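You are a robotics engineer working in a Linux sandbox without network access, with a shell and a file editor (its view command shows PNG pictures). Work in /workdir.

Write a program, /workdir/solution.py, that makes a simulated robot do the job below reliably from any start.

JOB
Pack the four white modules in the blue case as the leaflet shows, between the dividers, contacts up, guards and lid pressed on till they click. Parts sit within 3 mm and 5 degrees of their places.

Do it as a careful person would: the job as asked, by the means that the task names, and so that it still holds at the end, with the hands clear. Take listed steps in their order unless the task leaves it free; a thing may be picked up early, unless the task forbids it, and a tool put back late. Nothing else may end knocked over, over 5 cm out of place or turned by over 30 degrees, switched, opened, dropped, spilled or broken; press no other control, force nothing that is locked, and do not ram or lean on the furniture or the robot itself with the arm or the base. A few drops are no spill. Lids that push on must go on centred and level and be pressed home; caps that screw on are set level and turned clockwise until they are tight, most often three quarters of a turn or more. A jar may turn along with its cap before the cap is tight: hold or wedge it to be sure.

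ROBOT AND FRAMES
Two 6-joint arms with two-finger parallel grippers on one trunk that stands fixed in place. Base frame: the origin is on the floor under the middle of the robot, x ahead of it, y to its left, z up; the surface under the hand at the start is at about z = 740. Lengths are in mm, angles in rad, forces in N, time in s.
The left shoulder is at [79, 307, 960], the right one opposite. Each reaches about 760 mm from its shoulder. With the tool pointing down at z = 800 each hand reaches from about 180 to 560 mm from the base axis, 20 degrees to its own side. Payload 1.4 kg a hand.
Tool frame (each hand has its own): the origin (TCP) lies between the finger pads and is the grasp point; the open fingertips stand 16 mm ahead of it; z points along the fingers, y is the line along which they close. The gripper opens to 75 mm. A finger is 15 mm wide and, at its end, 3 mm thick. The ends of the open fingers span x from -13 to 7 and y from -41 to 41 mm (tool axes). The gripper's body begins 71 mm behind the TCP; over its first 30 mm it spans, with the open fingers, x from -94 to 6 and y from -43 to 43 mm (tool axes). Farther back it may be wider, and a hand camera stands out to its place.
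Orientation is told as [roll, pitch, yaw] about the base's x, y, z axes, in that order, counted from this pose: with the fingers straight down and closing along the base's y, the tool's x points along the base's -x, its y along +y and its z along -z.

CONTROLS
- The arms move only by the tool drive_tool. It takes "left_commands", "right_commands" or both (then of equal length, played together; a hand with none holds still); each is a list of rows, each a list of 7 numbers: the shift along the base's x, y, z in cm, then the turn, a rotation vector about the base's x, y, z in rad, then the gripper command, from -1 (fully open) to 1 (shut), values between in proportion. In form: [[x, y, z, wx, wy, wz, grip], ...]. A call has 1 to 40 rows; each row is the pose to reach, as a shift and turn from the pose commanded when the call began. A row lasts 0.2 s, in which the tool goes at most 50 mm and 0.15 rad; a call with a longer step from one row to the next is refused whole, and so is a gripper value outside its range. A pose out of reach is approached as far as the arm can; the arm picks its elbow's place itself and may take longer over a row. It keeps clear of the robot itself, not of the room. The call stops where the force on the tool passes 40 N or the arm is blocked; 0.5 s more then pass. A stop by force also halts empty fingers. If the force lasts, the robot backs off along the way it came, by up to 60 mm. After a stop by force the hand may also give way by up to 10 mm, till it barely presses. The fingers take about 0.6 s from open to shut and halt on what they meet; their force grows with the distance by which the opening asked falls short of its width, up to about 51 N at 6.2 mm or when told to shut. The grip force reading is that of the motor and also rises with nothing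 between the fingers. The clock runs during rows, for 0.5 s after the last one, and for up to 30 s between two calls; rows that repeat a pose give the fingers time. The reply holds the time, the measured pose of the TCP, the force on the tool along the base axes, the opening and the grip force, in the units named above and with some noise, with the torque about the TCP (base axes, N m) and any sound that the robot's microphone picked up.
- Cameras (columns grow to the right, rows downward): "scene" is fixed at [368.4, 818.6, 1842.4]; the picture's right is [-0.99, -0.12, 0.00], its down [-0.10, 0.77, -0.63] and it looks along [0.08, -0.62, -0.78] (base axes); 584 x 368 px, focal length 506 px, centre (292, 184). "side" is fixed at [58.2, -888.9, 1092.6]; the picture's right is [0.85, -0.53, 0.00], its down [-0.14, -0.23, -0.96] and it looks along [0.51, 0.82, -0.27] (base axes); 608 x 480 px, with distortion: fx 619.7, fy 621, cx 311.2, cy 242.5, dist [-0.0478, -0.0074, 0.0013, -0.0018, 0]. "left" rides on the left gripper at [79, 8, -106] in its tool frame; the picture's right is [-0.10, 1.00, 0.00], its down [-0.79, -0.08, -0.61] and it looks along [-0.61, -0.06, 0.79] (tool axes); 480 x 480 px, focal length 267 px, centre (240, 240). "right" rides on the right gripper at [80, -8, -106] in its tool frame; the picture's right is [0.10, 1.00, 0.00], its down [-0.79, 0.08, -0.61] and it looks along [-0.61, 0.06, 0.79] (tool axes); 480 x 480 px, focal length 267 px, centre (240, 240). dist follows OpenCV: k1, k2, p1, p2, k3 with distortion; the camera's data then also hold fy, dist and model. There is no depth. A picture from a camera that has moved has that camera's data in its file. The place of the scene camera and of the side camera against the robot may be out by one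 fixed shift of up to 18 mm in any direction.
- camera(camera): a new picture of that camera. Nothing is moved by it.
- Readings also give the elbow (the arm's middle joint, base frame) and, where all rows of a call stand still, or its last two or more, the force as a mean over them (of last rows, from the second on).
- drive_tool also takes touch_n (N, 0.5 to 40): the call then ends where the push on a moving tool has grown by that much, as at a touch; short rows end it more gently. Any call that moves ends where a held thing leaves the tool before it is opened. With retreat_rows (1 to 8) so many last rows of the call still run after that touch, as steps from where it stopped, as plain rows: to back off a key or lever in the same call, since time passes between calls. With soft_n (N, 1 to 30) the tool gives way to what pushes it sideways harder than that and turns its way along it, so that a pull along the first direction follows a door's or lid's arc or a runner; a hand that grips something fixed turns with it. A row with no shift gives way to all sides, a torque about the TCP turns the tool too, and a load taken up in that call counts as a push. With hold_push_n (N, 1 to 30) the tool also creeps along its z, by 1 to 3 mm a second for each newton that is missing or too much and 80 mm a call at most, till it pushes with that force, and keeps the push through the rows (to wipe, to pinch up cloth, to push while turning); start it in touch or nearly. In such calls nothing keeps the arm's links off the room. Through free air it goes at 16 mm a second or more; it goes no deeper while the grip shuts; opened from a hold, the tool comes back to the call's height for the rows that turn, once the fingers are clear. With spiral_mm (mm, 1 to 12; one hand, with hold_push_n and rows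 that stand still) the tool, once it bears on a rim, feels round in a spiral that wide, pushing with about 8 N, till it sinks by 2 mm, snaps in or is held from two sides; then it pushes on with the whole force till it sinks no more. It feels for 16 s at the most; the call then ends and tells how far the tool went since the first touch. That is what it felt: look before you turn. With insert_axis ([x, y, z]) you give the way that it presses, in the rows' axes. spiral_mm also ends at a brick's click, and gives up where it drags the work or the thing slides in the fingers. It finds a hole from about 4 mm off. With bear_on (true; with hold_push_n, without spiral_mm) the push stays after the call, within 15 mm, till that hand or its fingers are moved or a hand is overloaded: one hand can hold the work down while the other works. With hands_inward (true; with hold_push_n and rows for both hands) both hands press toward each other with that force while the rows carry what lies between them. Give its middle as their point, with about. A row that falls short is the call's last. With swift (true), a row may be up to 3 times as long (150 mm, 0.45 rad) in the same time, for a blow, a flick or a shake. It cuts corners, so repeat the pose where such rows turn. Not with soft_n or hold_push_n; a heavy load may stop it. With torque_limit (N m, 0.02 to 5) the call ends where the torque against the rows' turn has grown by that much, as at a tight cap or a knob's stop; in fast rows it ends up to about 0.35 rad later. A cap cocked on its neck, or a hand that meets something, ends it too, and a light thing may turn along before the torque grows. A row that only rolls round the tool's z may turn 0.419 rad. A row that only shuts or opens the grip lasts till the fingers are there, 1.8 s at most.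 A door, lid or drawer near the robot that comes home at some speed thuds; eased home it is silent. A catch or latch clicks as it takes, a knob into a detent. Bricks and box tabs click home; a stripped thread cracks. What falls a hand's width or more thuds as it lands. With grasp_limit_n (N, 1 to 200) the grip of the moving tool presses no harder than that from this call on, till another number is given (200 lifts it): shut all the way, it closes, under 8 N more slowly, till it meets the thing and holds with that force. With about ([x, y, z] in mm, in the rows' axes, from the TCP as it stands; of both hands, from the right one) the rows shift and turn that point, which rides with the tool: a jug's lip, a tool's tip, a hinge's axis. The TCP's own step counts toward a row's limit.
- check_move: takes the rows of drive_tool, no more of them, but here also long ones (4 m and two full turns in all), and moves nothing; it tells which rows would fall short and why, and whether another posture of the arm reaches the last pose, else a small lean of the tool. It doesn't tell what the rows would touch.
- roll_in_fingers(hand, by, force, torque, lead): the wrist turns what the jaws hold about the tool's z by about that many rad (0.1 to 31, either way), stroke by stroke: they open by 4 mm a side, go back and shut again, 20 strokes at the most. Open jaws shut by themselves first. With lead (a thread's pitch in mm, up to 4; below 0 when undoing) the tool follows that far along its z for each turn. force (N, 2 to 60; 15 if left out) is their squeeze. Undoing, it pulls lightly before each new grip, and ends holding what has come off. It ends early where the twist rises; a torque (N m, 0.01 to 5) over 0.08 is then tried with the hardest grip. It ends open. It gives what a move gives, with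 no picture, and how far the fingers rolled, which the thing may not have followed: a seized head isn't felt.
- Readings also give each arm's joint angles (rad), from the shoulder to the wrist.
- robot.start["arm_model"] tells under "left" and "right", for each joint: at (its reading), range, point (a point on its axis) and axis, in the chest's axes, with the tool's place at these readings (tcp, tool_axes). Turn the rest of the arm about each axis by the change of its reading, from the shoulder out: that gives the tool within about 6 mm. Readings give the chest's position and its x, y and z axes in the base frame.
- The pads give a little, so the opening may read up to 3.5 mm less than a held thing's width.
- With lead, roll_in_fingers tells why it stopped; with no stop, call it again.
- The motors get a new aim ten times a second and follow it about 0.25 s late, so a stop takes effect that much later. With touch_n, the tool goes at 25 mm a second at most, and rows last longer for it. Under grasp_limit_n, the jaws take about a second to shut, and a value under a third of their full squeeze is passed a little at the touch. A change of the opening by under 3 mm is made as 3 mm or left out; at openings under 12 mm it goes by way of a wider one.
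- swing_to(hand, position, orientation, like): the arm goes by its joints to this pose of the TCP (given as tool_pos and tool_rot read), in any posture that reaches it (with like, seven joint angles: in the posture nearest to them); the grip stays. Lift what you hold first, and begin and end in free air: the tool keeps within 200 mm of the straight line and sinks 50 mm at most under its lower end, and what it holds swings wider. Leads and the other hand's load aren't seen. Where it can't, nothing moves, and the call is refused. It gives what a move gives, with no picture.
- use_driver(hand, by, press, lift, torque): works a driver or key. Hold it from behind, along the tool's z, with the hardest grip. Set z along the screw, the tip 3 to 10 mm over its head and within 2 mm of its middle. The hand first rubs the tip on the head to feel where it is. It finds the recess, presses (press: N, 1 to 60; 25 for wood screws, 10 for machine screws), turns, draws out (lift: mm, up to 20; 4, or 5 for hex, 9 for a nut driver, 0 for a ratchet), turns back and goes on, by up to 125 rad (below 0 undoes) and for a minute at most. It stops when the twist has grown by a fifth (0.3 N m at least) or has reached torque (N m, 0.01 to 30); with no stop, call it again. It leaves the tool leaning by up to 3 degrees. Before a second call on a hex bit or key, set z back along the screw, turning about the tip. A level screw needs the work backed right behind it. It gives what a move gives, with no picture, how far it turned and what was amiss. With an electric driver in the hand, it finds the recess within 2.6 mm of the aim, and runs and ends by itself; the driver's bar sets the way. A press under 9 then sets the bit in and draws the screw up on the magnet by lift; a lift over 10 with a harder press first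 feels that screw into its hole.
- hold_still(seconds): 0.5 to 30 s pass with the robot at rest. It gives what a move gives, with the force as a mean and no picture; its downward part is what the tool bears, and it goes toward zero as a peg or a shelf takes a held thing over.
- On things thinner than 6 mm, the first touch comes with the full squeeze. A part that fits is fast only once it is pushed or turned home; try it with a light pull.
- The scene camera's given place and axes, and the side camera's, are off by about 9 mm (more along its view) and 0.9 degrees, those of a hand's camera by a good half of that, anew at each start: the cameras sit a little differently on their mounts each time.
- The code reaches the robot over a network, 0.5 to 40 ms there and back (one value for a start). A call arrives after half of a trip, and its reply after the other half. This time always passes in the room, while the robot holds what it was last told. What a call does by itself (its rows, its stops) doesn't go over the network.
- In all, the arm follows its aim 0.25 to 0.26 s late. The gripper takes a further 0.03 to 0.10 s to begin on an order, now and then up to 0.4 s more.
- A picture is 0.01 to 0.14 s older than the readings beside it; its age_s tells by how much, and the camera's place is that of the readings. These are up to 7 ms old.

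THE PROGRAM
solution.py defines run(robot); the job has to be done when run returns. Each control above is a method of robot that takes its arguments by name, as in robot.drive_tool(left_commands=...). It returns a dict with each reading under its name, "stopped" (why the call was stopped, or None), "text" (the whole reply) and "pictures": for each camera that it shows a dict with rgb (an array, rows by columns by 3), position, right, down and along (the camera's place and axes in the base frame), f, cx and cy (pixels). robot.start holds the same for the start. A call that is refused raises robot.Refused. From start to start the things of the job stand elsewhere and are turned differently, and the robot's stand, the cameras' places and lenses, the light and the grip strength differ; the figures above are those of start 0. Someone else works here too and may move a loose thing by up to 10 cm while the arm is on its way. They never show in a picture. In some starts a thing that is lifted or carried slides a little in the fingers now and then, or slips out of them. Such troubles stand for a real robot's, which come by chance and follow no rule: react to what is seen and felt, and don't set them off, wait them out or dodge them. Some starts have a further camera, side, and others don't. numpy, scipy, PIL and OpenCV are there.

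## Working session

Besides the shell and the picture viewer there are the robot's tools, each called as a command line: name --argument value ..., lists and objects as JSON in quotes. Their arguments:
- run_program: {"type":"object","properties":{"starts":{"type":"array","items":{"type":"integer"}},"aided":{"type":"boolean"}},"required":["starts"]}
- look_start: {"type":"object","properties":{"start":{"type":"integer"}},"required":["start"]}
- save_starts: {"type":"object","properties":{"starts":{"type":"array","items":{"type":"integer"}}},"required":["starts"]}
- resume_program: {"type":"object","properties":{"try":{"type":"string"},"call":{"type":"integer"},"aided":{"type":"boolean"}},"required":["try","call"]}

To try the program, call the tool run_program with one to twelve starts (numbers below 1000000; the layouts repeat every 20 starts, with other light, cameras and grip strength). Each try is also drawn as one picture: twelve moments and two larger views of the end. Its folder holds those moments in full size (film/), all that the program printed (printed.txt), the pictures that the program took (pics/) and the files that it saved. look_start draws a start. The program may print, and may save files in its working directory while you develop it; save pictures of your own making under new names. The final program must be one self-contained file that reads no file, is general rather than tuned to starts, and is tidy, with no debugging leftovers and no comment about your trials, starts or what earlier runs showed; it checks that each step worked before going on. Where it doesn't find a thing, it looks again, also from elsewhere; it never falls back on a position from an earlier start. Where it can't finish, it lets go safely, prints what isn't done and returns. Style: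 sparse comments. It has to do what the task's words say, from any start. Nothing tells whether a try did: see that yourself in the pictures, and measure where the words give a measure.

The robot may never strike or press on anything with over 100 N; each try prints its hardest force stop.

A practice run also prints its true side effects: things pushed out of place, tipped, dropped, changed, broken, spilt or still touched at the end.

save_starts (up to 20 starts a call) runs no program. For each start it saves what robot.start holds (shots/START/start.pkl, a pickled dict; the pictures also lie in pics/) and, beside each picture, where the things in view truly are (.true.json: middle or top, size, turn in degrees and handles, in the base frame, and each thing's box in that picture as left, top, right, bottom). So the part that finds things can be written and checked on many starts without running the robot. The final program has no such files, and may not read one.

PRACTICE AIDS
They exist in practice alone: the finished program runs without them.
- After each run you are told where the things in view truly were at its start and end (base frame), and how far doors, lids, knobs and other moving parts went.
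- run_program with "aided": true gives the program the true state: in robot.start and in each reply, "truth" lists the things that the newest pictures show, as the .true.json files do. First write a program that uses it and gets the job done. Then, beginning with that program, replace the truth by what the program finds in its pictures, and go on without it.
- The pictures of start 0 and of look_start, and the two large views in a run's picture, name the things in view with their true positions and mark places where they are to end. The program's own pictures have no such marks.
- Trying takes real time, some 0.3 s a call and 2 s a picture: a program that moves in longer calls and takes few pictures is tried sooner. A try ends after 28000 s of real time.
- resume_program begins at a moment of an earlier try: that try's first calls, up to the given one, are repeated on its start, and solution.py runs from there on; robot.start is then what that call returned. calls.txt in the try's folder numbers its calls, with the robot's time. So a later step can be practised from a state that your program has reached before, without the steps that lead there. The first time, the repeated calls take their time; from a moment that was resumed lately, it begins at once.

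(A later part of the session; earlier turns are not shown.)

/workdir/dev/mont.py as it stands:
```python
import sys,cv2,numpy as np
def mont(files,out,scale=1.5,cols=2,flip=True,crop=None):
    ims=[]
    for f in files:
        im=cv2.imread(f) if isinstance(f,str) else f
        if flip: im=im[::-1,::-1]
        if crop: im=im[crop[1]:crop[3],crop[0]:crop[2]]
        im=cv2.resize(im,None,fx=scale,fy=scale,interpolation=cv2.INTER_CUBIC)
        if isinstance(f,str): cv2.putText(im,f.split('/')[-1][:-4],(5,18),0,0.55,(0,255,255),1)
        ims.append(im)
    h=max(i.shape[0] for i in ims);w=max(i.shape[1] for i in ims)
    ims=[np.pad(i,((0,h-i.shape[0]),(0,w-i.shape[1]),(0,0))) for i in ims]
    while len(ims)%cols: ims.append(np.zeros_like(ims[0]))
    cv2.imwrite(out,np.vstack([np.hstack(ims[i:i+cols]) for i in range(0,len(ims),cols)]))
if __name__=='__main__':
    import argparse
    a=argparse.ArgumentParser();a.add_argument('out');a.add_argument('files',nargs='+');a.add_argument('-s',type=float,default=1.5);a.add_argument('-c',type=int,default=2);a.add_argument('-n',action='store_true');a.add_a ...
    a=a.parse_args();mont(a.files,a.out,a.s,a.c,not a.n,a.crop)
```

```bash
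cd /workdir; cat src/a_math.py src/b_shapes.py src/h_plans.py src/g_world.py
```

```text
"""Packs four modules in the transit case: dividers, modules, guards, lid."""
import collections
import contextlib
import functools
import itertools
import re

import cv2
import numpy as np
from scipy.linalg import block_diag
from scipy.spatial import ConvexHull
from scipy.spatial.transform import Rotation

TABLE = 740.0
DOWN = np.diag([-1.0, 1.0, -1.0])
norm = np.linalg.norm


class Mishap(Exception):
    """A step did not go as it should."""


class Lost(Mishap):
    """A thing is nowhere to be seen."""


def turn(vector):
    return cv2.Rodrigues(np.array(vector, float))[0]


def turn_vector(matrix):
    return Rotation.from_matrix(matrix).as_rotvec()


def pose(position=(0, 0, 0), axes=np.eye(3)):
    out = np.eye(4)
    out[:3, :3], out[:3, 3] = axes, position
    return out


def flat_pose(x, y, yaw, z=TABLE):
    return pose((x, y, z), turn((0, 0, yaw)))


def above(t, height):
    return pose((0, 0, height)) @ t


def twist(v):
    return pose(v[:3], turn(v[3:]))


def untwist(t):
    return np.r_[t[:3, 3], turn_vector(t[:3, :3])]


def inv(t):
    return pose(-t[:3, :3].T @ t[:3, 3], t[:3, :3].T)


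def adjoint(t):
    axes = t[:3, :3]
    return np.block([[axes, np.cross(t[:3, 3], axes.T).T], [np.zeros((3, 3)), axes]])


def apply(t, points):
    return np.asarray(points, float) @ t[:3, :3].T + t[:3, 3]


def yaw_of(t):
    return np.arctan2(t[1, 0], t[0, 0])


def wrap(angle, period=2 * np.pi):
    return (angle + period / 2) % period - period / 2
GREEN, BLUE, RED, YELLOW, WHITE, GREY, BLACK, BROWN, HAND = range(9)


def box(x, y, z):
    """Corners of a box; a single number stands for a span about zero."""
    spans = [(-s, s) if np.isscalar(s) else s for s in (x, y, z)]
    return np.array(list(itertools.product(*spans)), float)


def both(solids, axis):
    flip = np.where(np.arange(3) == axis, -1, 1)
    return solids + [(corners * flip, colour) for corners, colour in solids]


class Shape:
    """Convex solids of one colour each, with points spread along their edges."""

    def __init__(self, name, solids, spacing=2.5):
        faces, points, tangents = [], [], []
        for corners, _ in solids:
            planes = ConvexHull(corners).equations
            planes = planes[np.unique(planes.round(4) + 0.0, axis=0, return_index=True)[1]]
            faces.append(planes)
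            on = np.abs(corners @ planes[:, :3].T + planes[:, 3]) < 1e-3
            for i, j in itertools.combinations(range(len(corners)), 2):
                edge = corners[j] - corners[i]
                length = norm(edge)
                if (on[i] & on[j]).sum() > 1 and length > 2.9:
                    count = max(1, int((length - 1.5) / spacing))
                    places = 0.5 + (np.arange(count) - (count - 1) / 2) * spacing / length
                    points.extend(corners[i] + places[:, None] * edge)
                    tangents.extend([edge / length] * count)
        most = max(map(len, faces))
        self.name, self.solids = name, solids
        self.planes = np.array([np.vstack([f] + [f[:1]] * (most - len(f))) for f in faces], np.float32)
        self.colours = np.array([colour for _, colour in solids])
        self.corners = np.vstack([corners for corners, _ in solids])
        depth = np.einsum('spk,nk->nsp', self.planes[..., :3], points) + self.planes[..., 3]
        exposed = (depth.max(2) > -0.1).all(1)
        self.points, self.tangents = np.array(points)[exposed], np.array(tangents)[exposed]
        low, high = self.corners.min(0), self.corners.max(0)
        self.centre, self.half, self.height = (low + high) / 2, (high - low) / 2, high[2]
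        self.box = box(*zip(low, high))
        self.radius = norm(self.corners - self.centre, axis=1).max()

    def cast(self, origin, rays):
        """Depth, colour and surface normal where rays from one origin first meet the shape."""
        depth, colour, normal = np.full(len(rays), np.inf), np.zeros(len(rays), int), np.zeros((len(rays), 3))
        near = np.flatnonzero(norm(np.cross(rays, self.centre - origin), axis=1) < self.radius * norm(rays, axis=1))
        if not len(near):
            return depth, colour, normal
        slope = np.einsum('spk,nk->pns', self.planes[..., :3], rays[near].astype(np.float32)) + 1e-9
        t = -(self.planes[..., :3] @ origin + self.planes[..., 3]).T[:, None].astype(np.float32) / slope
        entries = np.where(slope < 0, t, -np.inf)
        enter, leave = entries.max(0), np.where(slope > 0, t, np.inf).min(0)
        enter[(enter >= leave) | (enter < 0)] = np.inf
        solid, rows = enter.argmin(1), np.arange(len(near))
        depth[near], colour[near] = enter[rows, solid], self.colours[solid]
        normal[near] = self.planes[solid, entries[:, rows, solid].argmax(0), :3]
        return depth, colour, normal

    def distance(self, points):
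        """How far points lie outside the shape's box; below zero inside."""
        beyond = np.abs(points - self.centre) - self.half
        return norm(np.maximum(beyond, 0), axis=-1) + np.minimum(beyond.max(-1), 0)


# Each shape stands on z = 0 with its long side along x.
CASE = Shape('case', [(box(106, 53.4, (0, 3)), BLUE)] + both([
    (box(106, (50.4, 53.4), (0, 46.8)), BLUE), (box(110, (52, 57.5), (34.6, 36)), BLUE),
    (box(50, (52, 53.5), (8.6, 25.4)), YELLOW)], 1) + both([
        (box((103, 106), 53.4, (0, 46.8)), BLUE), (box((105, 110), 57.5, (34.6, 36)), BLUE),
        *((box((97.5, 104), y, (0, 46.8)), BLUE) for y in (12.4, (16.4, 51), (-51, -16.4)))], 0))
LONG = Shape('long divider', [(box(2.3, 1.55, (0, 22)), GREY)] + both([(box((2.1, 102), 1.55, (0, 44.6)), GREY)], 0))
CROSS = Shape('cross divider', [(box(49.6, 1.55, (22.2, 44.6)), YELLOW), (box(12.5, 1.55, (0, 22.4)), YELLOW)]
              + both([(box((16.55, 49.6), 1.55, (0, 22.4)), YELLOW)], 0))
MODULE = Shape('module', [(np.vstack([box(47, 14.85, (0, 63.9)), box(45.65, 16.2, (1.35, 62.55))]), WHITE)] + [
    (box((x - 2.35, x + 2.35), 7.4, (63, 64.1)), BROWN) for x in np.arange(-2, 3) * 10.1])
GUARD = Shape('guard', [(box(28, 19.2, (11.2, 12.9)), RED)] + both([(box(28, (16.2, 19.2), (0, 11.5)), RED)], 1))
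LID = Shape('lid', [(box(109.5, 57, (0, 40.4)), BLUE),
                    (np.vstack([box(34.4, 7.7, (57.6, 64.1)), box(34.4, 4.8, (54.7, 67))]), BLACK)] + both([
                        (box((26, 35.4), 7.4, (39, 56)), BLACK), (box((45.7, 100.5), 23.1, (39, 40.5)), WHITE)], 0))
RACK = Shape('rack', [(box(60, 70, (0, 5.2)), GREY)] + [
    (box(39.3, (y + low, y + low + 5.85), (4, 19.8)), BLACK) for y in (-45, 0, 45) for low in (-7.9, 2.05)])
RACK_SLOTS = [(CROSS, pose((0, -45, 8))), (LONG, pose((0, 0, 8))), (LONG, pose((0, 45, 8)))]
FINGERTIP = 16.0


@functools.cache
def hand_shape(opening):
    """The gripper in its tool frame; each finger section is (z, far edge, inner face, outer face)."""
    sections = [(FINGERTIP, -6, 0, 2), (-11, -28, 0, 8), (-45, -56, 2, 22), (-71, -94, 4, 30)]
    rings = [box((far, 6.5), (opening / 2 + inner, opening / 2 + outer), (z, z))[::2]
             for z, far, inner, outer in sections]
    finger = [(np.vstack(rings[k:k + 2]), HAND) for k in range(3)]
    body = [(box((-94, 6), max(54, opening / 2 + 30), (-105, -61)), HAND), (box((-88, -12), 32, (-200, -105)), HAND),
            (box((82, 112), 24, (-140, -110)), HAND)]
    return Shape('hand', both(finger, 1) + body, spacing=5)
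HALF_TURN = flat_pose(0, 0, np.pi, 0)
HALVES = np.eye(4), HALF_TURN
TIP = np.array([0, 0, FINGERTIP])
Plan = collections.namedtuple('Plan', 'hand thing grasp grip goal')
# Leans and tilts of the fingers in degrees, the most upright first.
LEANING = [(lean, 0) for lean in (0, 8, -8, 16, -16, 24, -24, 32)]
TILTING = sorted(((lean, tilt) for lean, _ in LEANING for tilt in (0, 4, -4, 8, -8, 11, -11, 14, -14, 17, -17)),
                 key=lambda slant: slant[0] ** 2 + 8 * slant[1] ** 2)
# Entries are the heights over its seat at which a part has to find its way in.
Hold = collections.namedtuple('Hold', 'width depth force slants entries')
HOLDS = {LONG: Hold(3.1, 11, 60, TILTING, (43,)), CROSS: Hold(3.1, 11, 60, TILTING, (44, 23)),
         MODULE: Hold(32.4, 14, 30, LEANING, (45,)), GUARD: Hold(38.4, 9.5, 28, LEANING, (11.5,)),
         LID: Hold(15.4, 19, 60, LEANING[:5], (34, 11)), CASE: Hold(3.0, 8, 40, (), ())}


def grip_pose(tip, yaw, lean, tilt=0.0):
    """Tool pose with the fingertips' lowest corner at the height of tip, leaning about the closing line."""
    axes = turn((0, 0, yaw)) @ turn((tilt, 0, 0)) @ turn((0, -lean, 0)) @ DOWN
    return pose(np.add(tip, (0, 0, 5 * abs(np.sin(lean)))), axes) @ pose(-TIP)


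def clearance(points, tools, things):
    """Least distance of points that ride with the tool from these things."""
    cloud = np.vstack([apply(tool, points) for tool in tools])
    return min([thing.shape.distance(apply(inv(thing.pose), cloud)).min() for thing in things] + [99.0])


def approach(hand, tool, straight):
    """Tool poses over this one, if the arm can come straight down that far with some room in its joints."""
    ends = [hand.solve(above(tool, height), 0.04) for height in (0, straight)]
    if any(q is None for q in ends):
        return None
    return [hand.tool(q) for q in hand.upward(ends[0], 60)[::2]]


def plan_carry(world, things, goals, slants):
    """The most upright grip by which one of these things can be taken to one of the goals."""
    shape = things[0].shape
    hold = HOLDS[shape]
    fingers, tip = hand_shape(round(hold.width + 22)).points, (0, 0, shape.height - hold.depth)
    for least in (8, 2):
        for (lean, tilt), yaw, thing, hand in itertools.product(np.radians(slants), (0, np.pi), things, world.hands):
            grasp, grip = grip_pose(tip, yaw, lean, tilt), grip_pose(tip, yaw, lean)
            tools, others = approach(hand, thing.pose @ grasp, 14), world.known([thing])
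            if tools is None or clearance(fingers, tools, others) < least:
                continue
            for goal in goals:
                inside = thing.shape.distance(goal[:3, 3] - world.case.pose[:3, 3]) < 70
                tools = approach(hand, goal @ grip, max(hold.entries) + 14)
                if tools and clearance(fingers, tools, [t for t in others if not inside or t.parent is None
                                                        and t is not world.case]) > least:
                    return Plan(hand, thing, grasp, grip, goal)
    return None


def footprint(thing):
    x, y = thing.shape.half[:2]
    corners = np.array([(x, y, 0), (-x, y, 0), (-x, -y, 0), (x, -y, 0), (x, y, 0)])
    return apply(thing.pose, np.vstack([np.linspace(a, b, int(norm(b - a) / 12) + 2)
                                        for a, b in itertools.pairwise(corners)]))[:, :2]


def passing(shape, places, points):
    """Least distance of points from a shape's footprint at each place (x, y, yaw)."""
    offset = (points @ (1, 1j) - (places[..., :2] @ (1, 1j))[..., None]) * np.exp(-1j * places[..., 2:])
    return np.maximum(np.abs(offset.real) - shape.half[0], np.abs(offset.imag) - shape.half[1]).min(-1)


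def plan_slide(world, thing, goals, grips, opening):
    """A way along the bench to one of the goals (x, y, yaw, cost), a grip for it, and what has to make room."""
    shape, start = thing.shape, np.r_[thing.pose[:2, 3], yaw_of(thing.pose)]
    goals = np.array(goals, float)
    goals[:, 2] = start[2] + wrap(goals[:, 2] - start[2], np.pi)
    bends = np.array(list(itertools.product((0, -45, 45, -80), (0, -45, 45, -110, 110), (0, -0.5, 0.5))))
    routes, costs = [], []
    for goal, bend in itertools.product(goals, bends):
        via = (start + goal[:3]) / 2 + bend * (1, 1, goal[2] - start[2])
        routes.append(np.vstack([np.linspace(start, via, 8), np.linspace(via, goal[:3], 8)[1:]]))
        costs.append(goal[3] + 0.002 * norm(bend[:2]) + 0.05 * abs(bend[2]))
    routes, costs = np.array(routes), np.array(costs)
    depth = np.abs(np.cos(routes[..., 2])) * shape.half[0] + np.abs(np.sin(routes[..., 2])) * shape.half[1]
    far = routes[..., 0] + depth
    costs[(far.max(1) > far[:, 0] + 5) | ((routes[..., 0] - depth).min(1) < world.front - 20)] = np.inf
    others, blocks = [other for other in world.known([thing]) if other.parent in (None, world.rack)], []
    for other in others:
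        distance, small = passing(shape, routes, footprint(other)), other.shape in (GUARD, MODULE)
        blocks.append((distance.min(1) < min(18, distance[0, 0] - 3)) | (distance[:, -1] < (45 if small else 12)))
        costs[blocks[-1]] += 1 if small else np.inf
    fingers = hand_shape(opening).points
    for k in np.argsort(costs)[:min(40, np.isfinite(costs).sum())]:
        blockers = [other for other, block in zip(others, blocks) if block[k]]
        for grip, hand in itertools.product(grips, world.hands[::-1]):
            tools = [flat_pose(*place) @ grip for place in routes[k]]
            if all(approach(hand, tool, 14) for tool in (tools[0], tools[-1], *tools[2:-1:3])):
                tools += approach(hand, tools[0], 14)
                if clearance(fingers, tools, [other for other in others if other not in blockers]) > 8:
                    return Plan(hand, thing, grip, grip, routes[k]), blockers
    raise Mishap(f'there is no way to bring the {shape.name} within reach')


def free_spots(world, thing, route=None):
    """Poses on the bench with room round them, near the arm on the thing's side."""
    side = 1 if thing.pose[1, 3] > world.case.pose[1, 3] else -1
    spots = np.array(list(itertools.product(np.arange(world.front + 50, 500, 20), side * np.arange(150, 700, 20))))
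    spots = spots[(spots[:, 1] > world.ends[0] + 75) & (spots[:, 1] < world.ends[1] - 75)]
    places = np.c_[spots, np.arctan2(spots[:, 1] - 300 * side, spots[:, 0] - 60)]
    room = np.min([passing(thing.shape, places, footprint(other)) for other in world.known([thing])], axis=0)
    if route is not None:
        room = np.minimum(room, [passing(CASE, route, spot[None]).min() - thing.shape.half[0] for spot in spots])
    cost = np.maximum(65 - room, 0) + 0.02 * norm(spots - (360, 260 * side), axis=1)
    return [flat_pose(*places[k]) @ half for k in np.argsort(cost)[:12] if room[k] > 25 for half in HALVES]


def plan_watch(hand, target, balls):
    """Joint angles from which this hand's camera sees the target from the side, clear of the other arm."""
    heading = np.arctan2(*(target - hand.linkage.base)[1::-1])
    options = itertools.product((270, 310, 350, 400), np.arange(-1.0, 1.01, 0.2), (0.45, 0.6, 0.75), (0, 0.5, -0.5, 1, -1))
    for distance, bearing, height, roll in sorted(
            options, key=lambda o: o[0] / 60 + abs(o[1]) + 2 * abs(o[2] - 0.6) + 0.4 * abs(o[3])):
        way = turn((0, 0, heading + bearing)) @ turn((0, height, 0))[:, 0]
        axes = turn(way * roll) @ tool_pose(0, heading + bearing, 1.3 - height)[:3, :3]
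        q = hand.solve(pose(target - distance * way, axes) @ pose(-hand.camera.local[:3, 3]), 0.1)
        if q is None or hand.lowest(q) < SAFE:
            continue
        own = hand.balls(q)
        if gap(own[15:], np.r_[hand.linkage.base[:2], 990, 70][None]) < 10:
            continue
        if gap(own, balls) > 15 and (own[:, 0] - own[:, 3])[np.abs(own[:, 1]) < 230].min(initial=999) > 110:
            return q
    return None


Hint = collections.namedtuple('Hint', 'pose information pull')


class World:
    """The things of the job and what the hand cameras tell about them."""

    def __init__(self, robot):
        self.robot, self.filter = robot, Filter()
        self.hands = self.left, self.right = [Hand(robot, side, self.filter) for side in ('left', 'right')]
        self.left.other, self.right.other = self.right, self.left
        shapes = [CASE, LID, RACK, CROSS, LONG, LONG] + [MODULE] * 4 + [GUARD] * 4
        self.things = [Thing(self.filter, shape) for shape in shapes]
        self.case, self.lid, self.rack = self.things[:3]
        self.front, self.ends = None, [0, 0]
        for divider, (_, local) in zip(self.things[3:6], RACK_SLOTS):
            divider.put(self.rack, local, np.array([2, 0.3, 0.3, 0.02, 0.003, 0.005]))

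    def known(self, but=()):
        return [thing for thing in self.things if thing.root.known and thing not in but]

    def family(self, root):
        return [thing for thing in self.things if thing.root is root]

    def lose(self, thing):
        thing.put(None, flat_pose(*thing.pose[:2, 3], yaw_of(thing.pose)), LYING)
        thing.known = False

    def snap(self, hand):
        for each in self.hands:
            each.age()
        view = View(self.robot.camera(camera=hand.side)['pictures'][hand.side], hand.camera.pose)
        view.hand = hand
        return view

    def scene(self, view, but=()):
        """Shapes in the camera's frame."""
        view.camera = view.hand.camera.pose
        items = [(hand_shape(round(hand.width)), hand.pose) for hand in self.hands]
        items += [(thing.shape, thing.pose) for thing in self.known(but)]
        return [(shape, inv(view.camera) @ t) for shape, t in items]

    def fit(self, view, things, widen):
        guesses, slopes, floors = zip(*(self.filter.relate(view.hand.camera, thing) for thing in things))
        doubt, slopes = 2 * self.filter.doubt, np.vstack(slopes)
        for thing in things:
            doubt[thing.slots, thing.slots] += (thing.stray * (widen if thing.root is thing else 1)) ** 2
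        items = [(thing.shape, guess) for thing, guess in zip(things, guesses)]
        return fit_together(view, items, slopes @ doubt @ slopes.T + block_diag(*floors), self.scene(view, things))

    def measure(self, view, roots, least=0.6):
        """Fits these things and all that they hold. For each: True if it is there, False if not, None if hidden."""
        things, best = [thing for root in roots for thing in self.family(root)], -1
        for widen in (1, 4):
            trial = self.fit(view, things, widen)
            if share(trial) > best:
                fits, best, stretch = dict(zip(things, trial)), share(trial), widen
            groups = {root: [fits[thing] for thing in self.family(root)] for root in roots}
            if all(share(group) > 0.75 or sum(fit.expected for fit in group) < 20 for group in groups.values()):
                break
        verdicts, camera = {}, view.hand.camera
        for thing, fit in fits.items():
            group = groups[thing.root]
            judged = group if thing.root is thing else [fit]
            enough = sum(each.expected for each in judged) >= 20
            verdicts[thing] = bool(min(share(group), share(judged)) >= least) if enough else None
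        good = [thing for thing, fit in fits.items() if verdicts[thing] and share([fit]) > 0.5]
        for root in {thing.root for thing in good if self.filter.surprise(camera, thing, fits[thing]) > 22}:
            root.loosen(2 * stretch * root.stray)
        for thing in sorted(good, key=lambda thing: -fits[thing].hits):
            if self.filter.surprise(camera, thing, fits[thing]) < 40:
                self.filter.update(camera, thing, fits[thing])
                thing.sightings += 1
        return verdicts

    def find_fingers(self, hand, views):
        fit = TipFit(views, inv(hand.camera.local), hand.width)
        if fit.found:
            self.filter.update(hand.camera, hand, fit)
        return fit.found

    def find_front(self, view):
        """The bench's near edge, where its green ends."""
        grid = np.stack(np.meshgrid(np.arange(120, 450, 3.0), np.arange(-200, 200, 10.0), TABLE), -1)[:, :, 0]
        pixels = view.project(apply(inv(view.hand.camera.pose), grid))
        seen = view.inside(pixels)
        green = ((view.likeness(view.sample(pixels), GREEN) > 0.4) & seen).sum(0) > 0.4 * seen.sum(0)
        edges = np.flatnonzero(green[1:] & ~green[:-1] & (seen.sum(0)[:-1] > 12))
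        if len(edges):
            self.front = grid[0, edges[0] + 1, 0]

    def find_ends(self, view):
        """How far the bench's green is seen to reach to either side."""
        grid = np.stack(np.meshgrid(np.arange(250, 560, 5.0), np.arange(-800, 800, 5.0), TABLE), -1)[:, :, 0]
        pixels = view.project(apply(inv(view.camera), grid))
        green = (view.likeness(view.sample(pixels), GREEN) > 0.4) & view.inside(pixels)
        _, labels, stats, _ = cv2.connectedComponentsWithStats(green.astype(np.uint8))
        if green.sum() > 500:
            rows = grid[(labels == 1 + stats[1:, 4].argmax()).sum(1) > 20, 0, 1]
            self.ends = [rows.min(initial=self.ends[0]), rows.max(initial=self.ends[1])]

    def study(self, view, shapes=(CASE, RACK, LID, GUARD, MODULE)):
        """Checks the things that lie on the bench, and looks for those whose place is not known."""
        loose = [thing for thing in self.things if thing.shape in shapes and thing.parent is None]
        if any(thing.known for thing in loose):
            verdicts = self.measure(view, [thing for thing in loose if thing.known])
            for thing in loose:
                thing.known = thing.known and (verdicts[thing] is not False or thing is self.rack)
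        for shape in shapes:
            missing = [thing for thing in loose if thing.shape is shape and not thing.known]
            if not missing:
                continue
            whole = Shape(shape.name, [(apply(inv(missing[0].pose) @ part.pose, corners), colour)
                                       for part in self.family(missing[0]) for corners, colour in part.shape.solids])
            for t in Finder(view, whole, [np.eye(4)], self.scene(view)).guesses():
                thing = min(missing, key=lambda thing: norm(thing.pose[:3, 3] - t[:3, 3]))
                if self.adopt(view, thing, t):
                    missing.remove(thing)
                if not missing:
                    break

    def adopt(self, view, thing, t):
        """Takes a thing to lie at this pose if its edges bear that out."""
        camera, before = view.hand.camera, thing.local
        if thing is not self.rack and abs(wrap(yaw_of(t) - yaw_of(before))) > np.pi / 2:
            t = t @ HALF_TURN
        thing.put(None, t, LYING)
        self.filter.update(camera, thing, Hint(inv(camera.pose) @ t, np.diag([0.04, 0.04, 0, 0, 0, 400]), np.zeros(6)))
        thing.sightings = 0
        if not self.measure(view, [thing], least=0.77)[thing]:
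            thing.local, thing.known = before, False
        return thing.known
```

```bash
cd /workdir; cat src/e_filter.py; cat dev/x3.py; cat dev/rec.py; cat dev/fr.py
```

```text
STATES = 150
LYING = np.array([40, 40, 0.3, 0.002, 0.002, 0.5])
SHIFTED = np.array([3, 3, 0.1, 0.001, 0.001, 0.03])
SLID = np.array([1.5, 0.5, 1.5, 0.008, 0.03, 0.008])
SEATED = np.array([0.8, 0.5, 1.0, 0.012, 0.012, 0.01])


class Filter:
    """Kalman filter over the errors of the arms, of their cameras and of all that they see."""

    def __init__(self):
        self.doubt, self.members, self.used = np.zeros((STATES, STATES)), [], 0

    def enrol(self, member, count):
        self.members.append(member)
        self.used += count
        return np.arange(self.used - count, self.used)

    def loosen(self, slots, spread, keep=1.0):
        self.doubt[slots] *= keep
        self.doubt[:, slots] *= keep
        self.doubt[slots, slots] += np.square(spread)

    def relate(self, camera, thing):
        """Pose of a thing in the camera's frame, its slopes and the least error of a fit."""
        (eye, eye_slopes), (t, slopes) = camera.locate(), thing.locate()
        seen = inv(eye) @ t
        return seen, adjoint(inv(t)) @ (slopes - eye_slopes), self.floor(seen, thing)

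    @staticmethod
    def floor(seen, thing):
        """What a fit gets wrong however many edges it has: mostly its depth and its tilt against the line of sight."""
        if not isinstance(thing, Thing):
            return np.zeros((6, 6))
        sight = inv(seen)[:3, 3] - thing.shape.centre
        distance, size = norm(sight), thing.shape.radius
        along = np.outer(sight, sight) / distance ** 2
        blur = 0.1 + distance / 1500
        floor = np.zeros((6, 6))
        floor[:3, :3] = blur ** 2 * (np.eye(3) + (2 * distance / size) ** 2 * along)
        floor[3:, 3:] = (blur / size) ** 2 * (np.eye(3) + 8 * (np.eye(3) - along))
        shift = adjoint(pose(thing.shape.centre))
        return shift @ floor @ shift.T

    def weigh(self, camera, thing, fit):
        expected, slopes, floor = self.relate(camera, thing)
        doubt = slopes @ self.doubt @ slopes.T + floor
        evidence = fit.information @ untwist(inv(expected) @ fit.pose) + fit.pull
        return slopes, doubt, evidence, np.linalg.inv(np.eye(6) + fit.information @ doubt)

    def surprise(self, camera, thing, fit):
        _, doubt, evidence, damping = self.weigh(camera, thing, fit)
        return damping @ evidence @ doubt @ damping @ evidence

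    def update(self, camera, thing, fit):
        slopes, _, evidence, damping = self.weigh(camera, thing, fit)
        gain = self.doubt @ slopes.T @ damping
        self.doubt -= gain @ fit.information @ slopes @ self.doubt
        self.doubt = (self.doubt + self.doubt.T) / 2
        change = gain @ evidence
        for member in self.members:
            member.correct(change[member.slots])


class Thing:
    """Something with a pose on the bench, on another thing or in a hand."""

    def __init__(self, filter_, shape):
        self.filter, self.shape, self.slots = filter_, shape, filter_.enrol(self, 6)
        self.parent, self.local, self.known, self.sightings = None, np.eye(4), False, 0

    def put(self, parent, local, spread):
        self.parent, self.local, self.known = parent, local, True
        self.filter.loosen(self.slots, spread, keep=0)

    def loosen(self, spread):
        self.filter.loosen(self.slots, spread)

    def correct(self, change):
        self.local = self.local @ twist(change)

    def locate(self):
        t, slopes = self.parent.locate() if self.parent else (np.eye(4), np.zeros((6, STATES)))
        t = t @ self.local
        slopes[:, self.slots] = adjoint(t)
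        return t, slopes

    @property
    def pose(self):
        return self.parent.pose @ self.local if self.parent else self.local

    @property
    def root(self):
        """The thing on the bench or in a hand that this one moves with."""
        return self.parent.root if isinstance(self.parent, Thing) else self

    @property
    def stray(self):
        """How far it may have moved unseen."""
        return SHIFTED if self.parent is None else SLID if self.root is self else 0.3 * SEATED


class Arm(Drive):
    """A drive whose true pose is learnt from its camera: joint offsets, sag and a share that comes and goes."""

    def __init__(self, robot, side, filter_):
        super().__init__(robot, side)
        self.filter, self.slots, self.errors = filter_, filter_.enrol(self, 18), np.zeros((3, 6))
        filter_.loosen(self.slots, np.r_[np.full(6, 0.04), 0, np.full(4, 0.003), 0, np.full(6, 0.002)])
        self.seen_at = self.q
        picture = robot.start['pictures'][side]
        axes = Rotation.from_matrix(np.array([picture[way] for way in ('right', 'down', 'along')]).T).as_matrix()
        self.camera = Thing(filter_, None)
        self.camera.put(self, inv(self.pose) @ pose(picture['position'], axes), np.repeat([4.5, 0.008], 3))

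    def correct(self, change):
        self.errors += change.reshape(3, 6)

    def bias(self, q):
        return self.errors[0] + self.errors[1] * (self.linkage.load(q) - USUAL_LOAD) + self.errors[2] + self.slack

    def tool(self, q):
        return self.linkage.chain(q + self.bias(q))[0]

    @property
    def pose(self):
        return self.tool(self.q)

    def locate(self):
        t, points, axes = self.linkage.chain(self.q + self.bias(self.q))
        slopes, joints = np.zeros((6, STATES)), np.vstack([np.cross(points, axes).T, axes.T])
        slopes[:, self.slots] = np.hstack([joints, joints * (self.linkage.load(self.q) - USUAL_LOAD), joints])
        return t, slopes

    def age(self):
        """The passing share of the errors fades as the arm moves."""
        keep = np.exp(-np.abs(self.q - self.seen_at).sum() / 0.8)
        self.errors[2] *= keep
        self.filter.loosen(self.slots[12:], np.full(6, 0.002 * np.sqrt(1 - keep ** 2)), keep)
        self.seen_at = self.q

    def solve(self, tool, margin=0.0):
        q = self.linkage.solve(tool, margin=-0.2)
        if q is None:
            return None
        q = q - self.bias(q)
        return q if self.linkage.allows(q, margin) else None
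_bear=Hand.bear
def bear(s,q,w,f,p):
    z=s.pose[:3,3];_bear(s,q,w,f,p);note('bear',f,s.pose[:3,3]-z,s.reply[s.side+'_force'],s.width)
Hand.bear=bear
def work(s):
    s.calibrate();s.survey()
    def one():
        things=[t for t in s.known() if t.shape is LONG]
        plan=plan_carry(s,things,[flat_pose(370,0,np.pi/2,745)@h for h in HALVES],TILTING)
        note('PACK',plan.hand.side,plan.thing.pose[:3,3],round(np.degrees(plan.grasp[2,1])))
        s.pick(plan);h=plan.hand;t=h.held
        h.go(tool_pose((400,440,850),np.pi/2*np.sign(yaw_of(h.pose@pose(0,DOWN)))));t.loosen(SLID);v=s.look([h],[t]);note('DROP',v[t],untwist(t.local@plan.grip))
        h.sink(TABLE+5,t.local[:3,3]);h.held=None;s.things.remove(t);h.open_to(60);h.rise(60)
    s.attempt(one);s.attempt(one)
    for l in LOOKOUTS[2:]: s.measure(s.look_out(s.left,l),[t for t in s.known() if t.root is t])
Job.work=work
import pickle,time,traceback
LOG=[];SNAPS=[];NOTES=open('notes.txt','w');FITS=[]
def fmt(a):
    if isinstance(a,np.ndarray): return np.array2string(a,precision=2,suppress_small=True,max_line_width=250).replace('\n','')
    if isinstance(a,float): return '%.2f'%a
    if isinstance(a,(list,tuple)): return '['+' '.join(map(fmt,a))+']'
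    if isinstance(a,Thing): return a.shape.name
    return str(a)
def note(*a):
    print(len(LOG),*map(fmt,a),file=NOTES,flush=True)
class Rec:
    def __init__(s,r): s.r=r;s.Refused=r.Refused;s.start=r.start;s.n=0;s.f=open('log.pkl','wb');pickle.dump(r.start,s.f)
    def __getattr__(s,name):
        def call(**k):
            rep=getattr(s.r,name)(**k);e=dict(rep)
            if 'pictures' in e: e['pictures']={c:{**p,'rgb':cv2.imencode('.png',p['rgb'])[1]} for c,p in e['pictures'].items()}
            LOG.append(name);pickle.dump((name,k,e),s.f);s.f.flush()
            t=rep.get('text','')
            if rep.get('stopped'): note('STOPPED',rep['stopped'])
            for l in t.split('\n'):
                if any(w in l.lower() for w in('sound','heard','click','thud','slip','out of reach')): note('TEXT',l[:200])
            return rep
        return call
_fit=World.fit
def fit(s,view,*a):
    F=_fit(s,view,*a);FITS.append((view.call,view,F));del FITS[:-60];return F
World.fit=fit
_snap=World.snap
def snap(s,h):
    v=_snap(s,h);v.call=len(LOG);T=s.things;ref=lambda p:None if p is None else T.index(p) if p in T else p.side
    if SNAPS: pickle.dump((v.call,h.side,dict(doubt=s.filter.doubt[:s.filter.used,:s.filter.used].astype('f8'),front=s.front,things=[(ref(t.parent),t.local,t.known,t.sightings) for t in T],
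        hands=[{**{k:getattr(h,k) for k in('q','errors','slack','width','seen_at')},'cam':h.camera.local,'held':ref(h.held)} for h in s.hands])),SNAPS[0]);SNAPS[0].flush()
    return v
World.snap=snap
_measure=World.measure
def measure(s,view,roots,**k):
    V=_measure(s,view,roots,**k);F=max([f[2] for f in FITS[-2:] if f[1] is view and len(f[2])==len(V)],key=share)
    bad=['%s%d/%d'%(t.shape.name[:2],f.hits,f.expected) for (t,v),f in zip(V.items(),F) if v is False and t.root is t]
    if bad: note('  miss',view.call,view.hand.side[0],*bad,k.get('least',''))
    return V
World.measure=measure
_run=run
def run(robot):
    t=time.time();SNAPS.append(open('states.pkl','wb'))
    try: _run(Rec(robot))
    except Exception: note(traceback.format_exc()[-900:]);print(traceback.format_exc()[-200:])
    note('real',time.time()-t,'cpu',time.process_time())
# implied tip force (outward, up) from joint deflection during draws
exec(open('/workdir/dev/lib.py').read());exec(open('/workdir/dev/old.py').read())
for run in sys.argv[1:]:
    st,L=load(run);calls={int(l.split()[0]) for l in open(f'/workdir/runs/{run}/notes.txt') if ' bear ' in l}
    class R: start=st
    F=Filter();H={s:Arm(R,s,F) for s in('left','right')};C={};print(run)
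    for c,(n,k,e) in enumerate(L,1):
        if n=='camera': continue
        side=k.get('hand') or list(k)[0].split('_')[0];h=H[side];q=h.q;p=h.pose[:3,3]
        if n=='swing_to': C[side]=pose(k['position'],Rotation.from_euler('xyz',k['orientation']).as_matrix()@DOWN)
        else: o=C[side];r=k[side+'_commands'][-1];C[side]=pose(o[:3,3]+10*np.array(r[:3]),turn(r[3:6])@o[:3,:3])
        for x in H.values(): x.read(e)
        if c in calls:
            cmd=h.linkage.solve(C[side],-.45)
            if cmd is None: print(c,'unreach');continue
            d=cmd-q;S=h.linkage.slopes(q,apply(h.linkage.chain(q)[0],TIP));a=-q[0];rad=np.array([np.cos(a),np.sin(a),0])
            A=np.c_[rad@S[:3],S[2]][1:4];t=(np.sign(d)*np.maximum(abs(d)-LAG,0)*STIFFNESS)[1:4];w=1/np.array([300,250,50])
            f=np.linalg.lstsq(A*w[:,None],t*w,rcond=None)[0]
            print(c,'d',(d*1e3).round(),'Fr,Fz',f,'moved',h.pose[:3,3]-p,'dq',((h.q-q)*1e3).round()[1:4],e[side+'_gripper_width'],e[side+'_finger_force'])
```

```bash
cd /workdir; python3 dev/fr.py 021_start58 021_start40 021_start16 2>&1 | cut -c1-220 | head -70; cat dev/t12.py; cat dev/lib.py; cat dev/old.py
```

```text
021_start58
37 d [ -3. -41. -62.  -3.   4.  10.] Fr,Fz [-0.4  6.1] moved [1.1 0.4 5.8] dq [  5. -33.  30.] 3.0 5.9
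38 d [ -2. -52. -51. -45.   6.  18.] Fr,Fz [0.7 5.9] moved [0.4 0.4 7.8] dq [ -8. -17.  22.] 3.0 6.2
39 d [ -2. -45. -60. -38.   4.  18.] Fr,Fz [0.4 6. ] moved [19.2 -2.8 21.9] dq [-16. -44. -29.] 2.9 4.7
64 d [ -2. -42. -51.  -2.   6.  11.] Fr,Fz [-1.2  5.1] moved [0.9 0.2 3.2] dq [  4. -20.  16.] 5.3 6.0
65 d [ -2. -49. -45. -38.   5.  16.] Fr,Fz [-0.5  5.1] moved [ 1.  -0.1  7. ] dq [  1. -28.  26.] 5.3 6.0
021_start40
35 d [ -4. -18. -72.   2.   4.   6.] Fr,Fz [-0.1  4.8] moved [0.6 0.1 3.6] dq [ -2. -13.  11.] 2.4 24.8
36 d [ -5. -17. -77. -17.   5.   9.] Fr,Fz [-0.1  5.2] moved [17.6 -2.  17.7] dq [  2. -61. -16.] 2.4 25.6
62 d [ -5. -31. -76. -11.   8.   8.] Fr,Fz [-1.2  5.7] moved [ 1.   0.9 12.8] dq [ -1. -51.  49.] 3.9 9.2
63 d [ -3. -10. -76.  -9.   8.   8.] Fr,Fz [-1.   4.9] moved [14.3 -1.2 18.3] dq [  3. -59. -11.] 2.9 4.1
021_start16
33 d [ -4. -51. -59. -11.   7.   9.] Fr,Fz [-0.6  7. ] moved [1.2 0.2 1.2] dq [ 2. -9.  3.] 2.9 25.4
34 d [ -5. -57. -57. -44.   9.  14.] Fr,Fz [0.4 6.9] moved [0.4 0.1 0.3] dq [ 2. -4.  2.] 2.9 26.0
35 d [ -1. -53. -44.  21.   0.   1.] Fr,Fz [-0.9  6.2] moved [-1.5  0.2 -0.2] dq [-5.  9. -2.] 2.9 25.7
36 d [ -5. -55. -60. -13.   0.   7.] Fr,Fz [-0.7  7.6] moved [ 1.  -0.1  0.6] dq [ 3. -8.  4.] 2.9 25.6
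37 d [ -6. -62. -58. -47.   3.  13.] Fr,Fz [0.4 7.5] moved [0.6 0.4 0.3] dq [ 1. -4.  1.] 2.9 25.6
38 d [ -3. -57. -46.  18.  -6.   1.] Fr,Fz [-0.8  6.8] moved [-1.   0.1  0.1] dq [-3.  5.  2.] 2.9 25.0
39 d [ -6. -62. -58. -19.  -6.   7.] Fr,Fz [-0.7  8.3] moved [0.8 0.3 0.6] dq [ 4. -9.  4.] 2.9 25.4
40 d [ -8. -69. -55. -54.  -5.  13.] Fr,Fz [0.6 8.1] moved [-0.2  0.3  0. ] dq [-3.  5. -4.] 2.9 24.9
41 d [ -5. -60. -51.  15. -13.   1.] Fr,Fz [-0.8  7.5] moved [-0.3  0.   0.1] dq [ 1. -2.  5.] 2.6 24.8
56 d [ -5. -49. -63.  -8.   4.   7.] Fr,Fz [-0.6  7.1] moved [0.9 0.5 1.6] dq [ 0. -7.  4.] 3.1 11.9
57 d [ -6. -53. -65. -39.   7.  12.] Fr,Fz [0.2 7.2] moved [0.8 0.1 0.7] dq [ 2. -5.  2.] 3.1 11.6
58 d [ -3. -49. -53.  27.  -5.  -1.] Fr,Fz [-1.1  6.6] moved [-1.1  0.5  0.3] dq [-0. -2.  7.] 2.9 12.1
59 d [ -7. -57. -58. -14.  -6.   7.] Fr,Fz [-0.7  7.7] moved [ 0.7 -0.   0.8] dq [ 1. -4.  1.] 2.9 11.5
60 d [ -8. -61. -61. -45.  -3.  13.] Fr,Fz [0.4 7.7] moved [23.3 -2.4 29.9] dq [-32. -40. -35.] 2.9 10.2
86 d [ -4. -47. -73.  -2.   5.  10.] Fr,Fz [-1.7  7.4] moved [ 1.5 -0.2  2.1] dq [  9. -27.  16.] 6.2 37.3
87 d [ -3. -59. -57. -41.   8.  13.] Fr,Fz [-0.9  7.1] moved [0.5 0.1 0.3] dq [ 3. -7.  3.] 6.0 38.1
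88 d [ -0. -57. -43.  19.  -4.   1.] Fr,Fz [-1.8  6.4] moved [-1.   0.5 -0.3] dq [-3.  5.  1.] 6.0 38.1
89 d [ -4. -61. -55. -19.  -4.   8.] Fr,Fz [-1.8  7.6] moved [0.1 0.2 0.4] dq [-1.  1. -2.] 6.0 36.8
90 d [ -5. -63. -61. -47.  -2.  12.] Fr,Fz [-0.7  7.7] moved [0.8 0.2 0.6] dq [ 2. -4.  2.] 6.0 37.2
91 d [ -2. -59. -51.  16. -11.  -1.] Fr,Fz [-1.9  7.1] moved [-0.5  0.1  0.1] dq [ 4. -9.  9.] 6.5 10.7
92 d [ -4. -71. -50. -29. -10.   8.] Fr,Fz [-1.6  8.2] moved [0.7 0.2 0.5] dq [ 2. -5.  1.] 6.5 10.4
93 d [ -6. -76. -51. -60.  -8.  13.] Fr,Fz [-0.4  8.1] moved [0.3 0.2 0.3] dq [ 1. -3.  2.] 6.5 11.1
94 d [ -3. -71. -40.   1. -17.   0.] Fr,Fz [-2.1  7.7] moved [-1.6  0.1 -0.1] dq [-8. 15. -5.] 6.2 9.8
110 d [ -3. -53. -66.  -4.   5.  10.] Fr,Fz [-1.9  7.6] moved [ 1.6 -0.3  2.4] dq [  4. -15.   7.] 7.0 11.0
111 d [ -2. -61. -63. -34.  10.  15.] Fr,Fz [-1.4  7.9] moved [0.2 0.4 0.5] dq [-0. -2.  2.] 7.0 11.0
112 d [ -0. -55. -54.  28.  -4.   3.] Fr,Fz [-2.4  7.2] moved [-0.7  0.1 -0.2] dq [-0. -0.  3.] 6.7 10.7
113 d [ -4. -63. -60. -12.  -3.  11.] Fr,Fz [-2.2  8.3] moved [0.6 0.3 0.6] dq [ 3. -8.  5.] 6.7 10.3
114 d [ -5. -69. -58. -45.  -1.  15.] Fr,Fz [-1.1  8.2] moved [0.2 0.5 0.9] dq [ 1. -7.  6.] 6.7 9.9
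115 d [ -2. -65. -46.  14. -11.   4.] Fr,Fz [-2.1  7.5] moved [-1.3  0.2 -0.5] dq [-4.  9. -2.] 6.7 10.2
116 d [ -4. -69. -60. -23.  -9.  11.] Fr,Fz [-2.1  8.9] moved [ 0.5 -0.1  0.5] dq [-2.  2. -4.] 6.7 9.2
117 d [ -6. -70. -68. -48.  -7.  16.] Fr,Fz [-1.1  9.1] moved [ 0.9 -0.1  1.1] dq [ 3. -9.  6.] 6.7 9.1
118 d [ -3. -68. -54.  12. -14.   5.] Fr,Fz [-2.3  8.5] moved [-0.8  0.1 -0.2] dq [-0.  0.  3.] 6.5 8.9
exec(open('/workdir/dev/fake.py').read().split("if __name__")[0])
J=setup(0)
for s in range(20):
    J=setup(s);print(s,J.rack.pose[:2,3].round(),end='; ')
print()
for x,y in((644,165),(640,130),(584,5),(594,131)):
  for hand in J.hands:
    print(x,y,hand.side)
    for off in (0,40,-40,80,-80):
        row=[]
        for lean in (-80,-70,-60,-50,-40,-30,-15,0,15,30,40,50,60,70,80):
            best='  .'
            for tilt,yaw in itertools.product((0,2,-2,4,-4,6,-6,8,-8,11,-11,14,-14,17,-17),(0,np.pi)):
                g=grip_pose((off,0,33),yaw,np.radians(lean)*np.cos(yaw),np.radians(tilt))
                if approach(hand,flat_pose(x,y,np.pi/2,748)@g,14): best='%3d'%abs(tilt);break
            row.append(best)
        if set(row)!={'  .'}: print('  off%4d'%off,*row)
import glob,pickle,sys,time,os
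sys.path.insert(0,'/workdir/dev')
for f in sorted(glob.glob('/workdir/src/*.py')): exec(compile(open(f).read(),f,'exec'))
np.set_printoptions(precision=1,suppress=True,linewidth=170)
from mont import mont
from layouts import layout
def draw(view,fits,scale=2):
    im=cv2.resize(view.rgb.astype(np.uint8)[:,:,::-1],None,fx=scale,fy=scale,interpolation=cv2.INTER_CUBIC)
    im=np.clip(255*(im/255.)**.75,0,255).astype(np.uint8)
    for f in fits:
        px=view.project(apply(f.pose,f.edges.points));off=f.edges.residuals(f.pose,f.found)[0]
        for p,w,o in zip(px,f.weight,off):
            col=(0,255,0) if w>0 and abs(o)<.5 else (0,255,255) if w>0 and abs(o)<1 else (255,0,255) if w>0 else (0,0,255)
            cv2.circle(im,tuple(np.round(((p+.5)*scale-.5)*8).astype(int)),6,col,-1,cv2.LINE_AA,3)
    return im[::-1,::-1].copy()
def label(fits): return ' '.join('%s%d/%d'%(f.shape.name[:2],f.hits,f.expected) for f in fits if f.expected)
def picture(view,fits,text,scale=1.1,crop=None):
    im=draw(view,fits,scale)
    if crop: im=im[int(crop[1]*scale):int(crop[3]*scale),int(crop[0]*scale):int(crop[2]*scale)].copy()
    cv2.putText(im,text,(5,18),0,.45,(0,255,255));return im
# snapshots of a run's own code at each picture; world_at() rebuilds them with the present code
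import copy
def own(run):
    src=open(f'/workdir/runs/{run}/solution.py').read();ns={};os.chdir('/workdir/view')
    exec(compile(src[:src.index('_run=run')].replace("del FITS[:-60]","del FITS[:-400]"),run,'exec'),ns);return ns
def load(run):
    f=open(f'/workdir/runs/{run}/log.pkl','rb');st=pickle.load(f);L=[]
    try:
        while 1: L.append(pickle.load(f))
    except Exception: pass
    return st,L
class End(BaseException): pass
class Play:
    Refused=KeyError
    def __init__(s,run,LOG,upto=10**9): s.start,s.L=load(run);s.upto=min(upto,len(s.L));s.LOG=LOG
    def __getattr__(s,name):
        def call(**k):
            if len(s.LOG)>=s.upto: raise End
            n,k0,e=s.L[len(s.LOG)]
            if n!=name or ('camera' in k and k!=k0) or set(k)!=set(k0): print('DIVERGED at',len(s.LOG),n,name);raise End
            s.LOG.append(name);e=dict(e)
            if 'pictures' in e: e['pictures']={c:{**p,'rgb':cv2.imdecode(p['rgb'],1)} for c,p in e['pictures'].items()}
            return e
        return call
def state_of(J):
    T=J.things;ref=lambda p:None if p is None else T.index(p) if p in T else p.side
    return copy.deepcopy(dict(doubt=J.filter.doubt,front=J.front,things=[(ref(t.parent),t.local,t.known,t.sightings) for t in T],
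        hands=[{**{k:getattr(h,k) for k in('q','errors','slack','width','seen_at')},'cam':h.camera.local,'held':ref(h.held)} for h in J.hands]))
def snaps(run):
    p=f'/workdir/runs/{run}/snaps.pkl'
    if os.path.exists(p.replace('snaps','states')):
        f=open(p.replace('snaps','states'),'rb');S={}
        try:
            while 1: c,side,s=pickle.load(f);d=np.zeros((STATES,STATES));n=len(s['doubt']);d[:n,:n]=s['doubt'];s['doubt']=d;S[c]=(side,s)
        except EOFError: return S
    if not os.path.exists(p):
        ns=own(run);S={};old=ns['World'].snap
        def snap(s,h):
            v=old(s,h);S[len(ns['LOG'])]=(h.side,state_of(s));return v
        ns['World'].snap=snap
        try: ns['Job'](Play(run,ns['LOG'])).work()
        except (End,Exception) as e: pass
        pickle.dump(S,open(p,'wb'))
    return pickle.load(open(p,'rb'))
_C={}
def world_at(run,call):
    if run not in _C: _C[run]=(*load(run),snaps(run))
    st,L,S=_C[run];call=max(c for c in S if c<=call);side,s=S[call];s=copy.deepcopy(s)
    class R: start=st
    J=Job(R);H={h.side:h for h in J.hands};ref=lambda r:None if r is None else H[r] if r in H else J.things[r]
    J.filter.doubt=s['doubt'];J.front=s['front']
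    for t,(p,l,k,n) in zip(J.things,s['things']): t.parent,t.local,t.known,t.sightings=ref(p),l,k,n
    for h,d in zip(J.hands,s['hands']):
        h.camera.local=d.pop('cam');h.held=ref(d.pop('held'));h.__dict__.update(d)
    p=L[call-1][2]['pictures'][side];view=View({**p,'rgb':cv2.imdecode(p['rgb'],1)},H[side].camera.pose);view.hand=H[side];view.call=call
    return J,view
```

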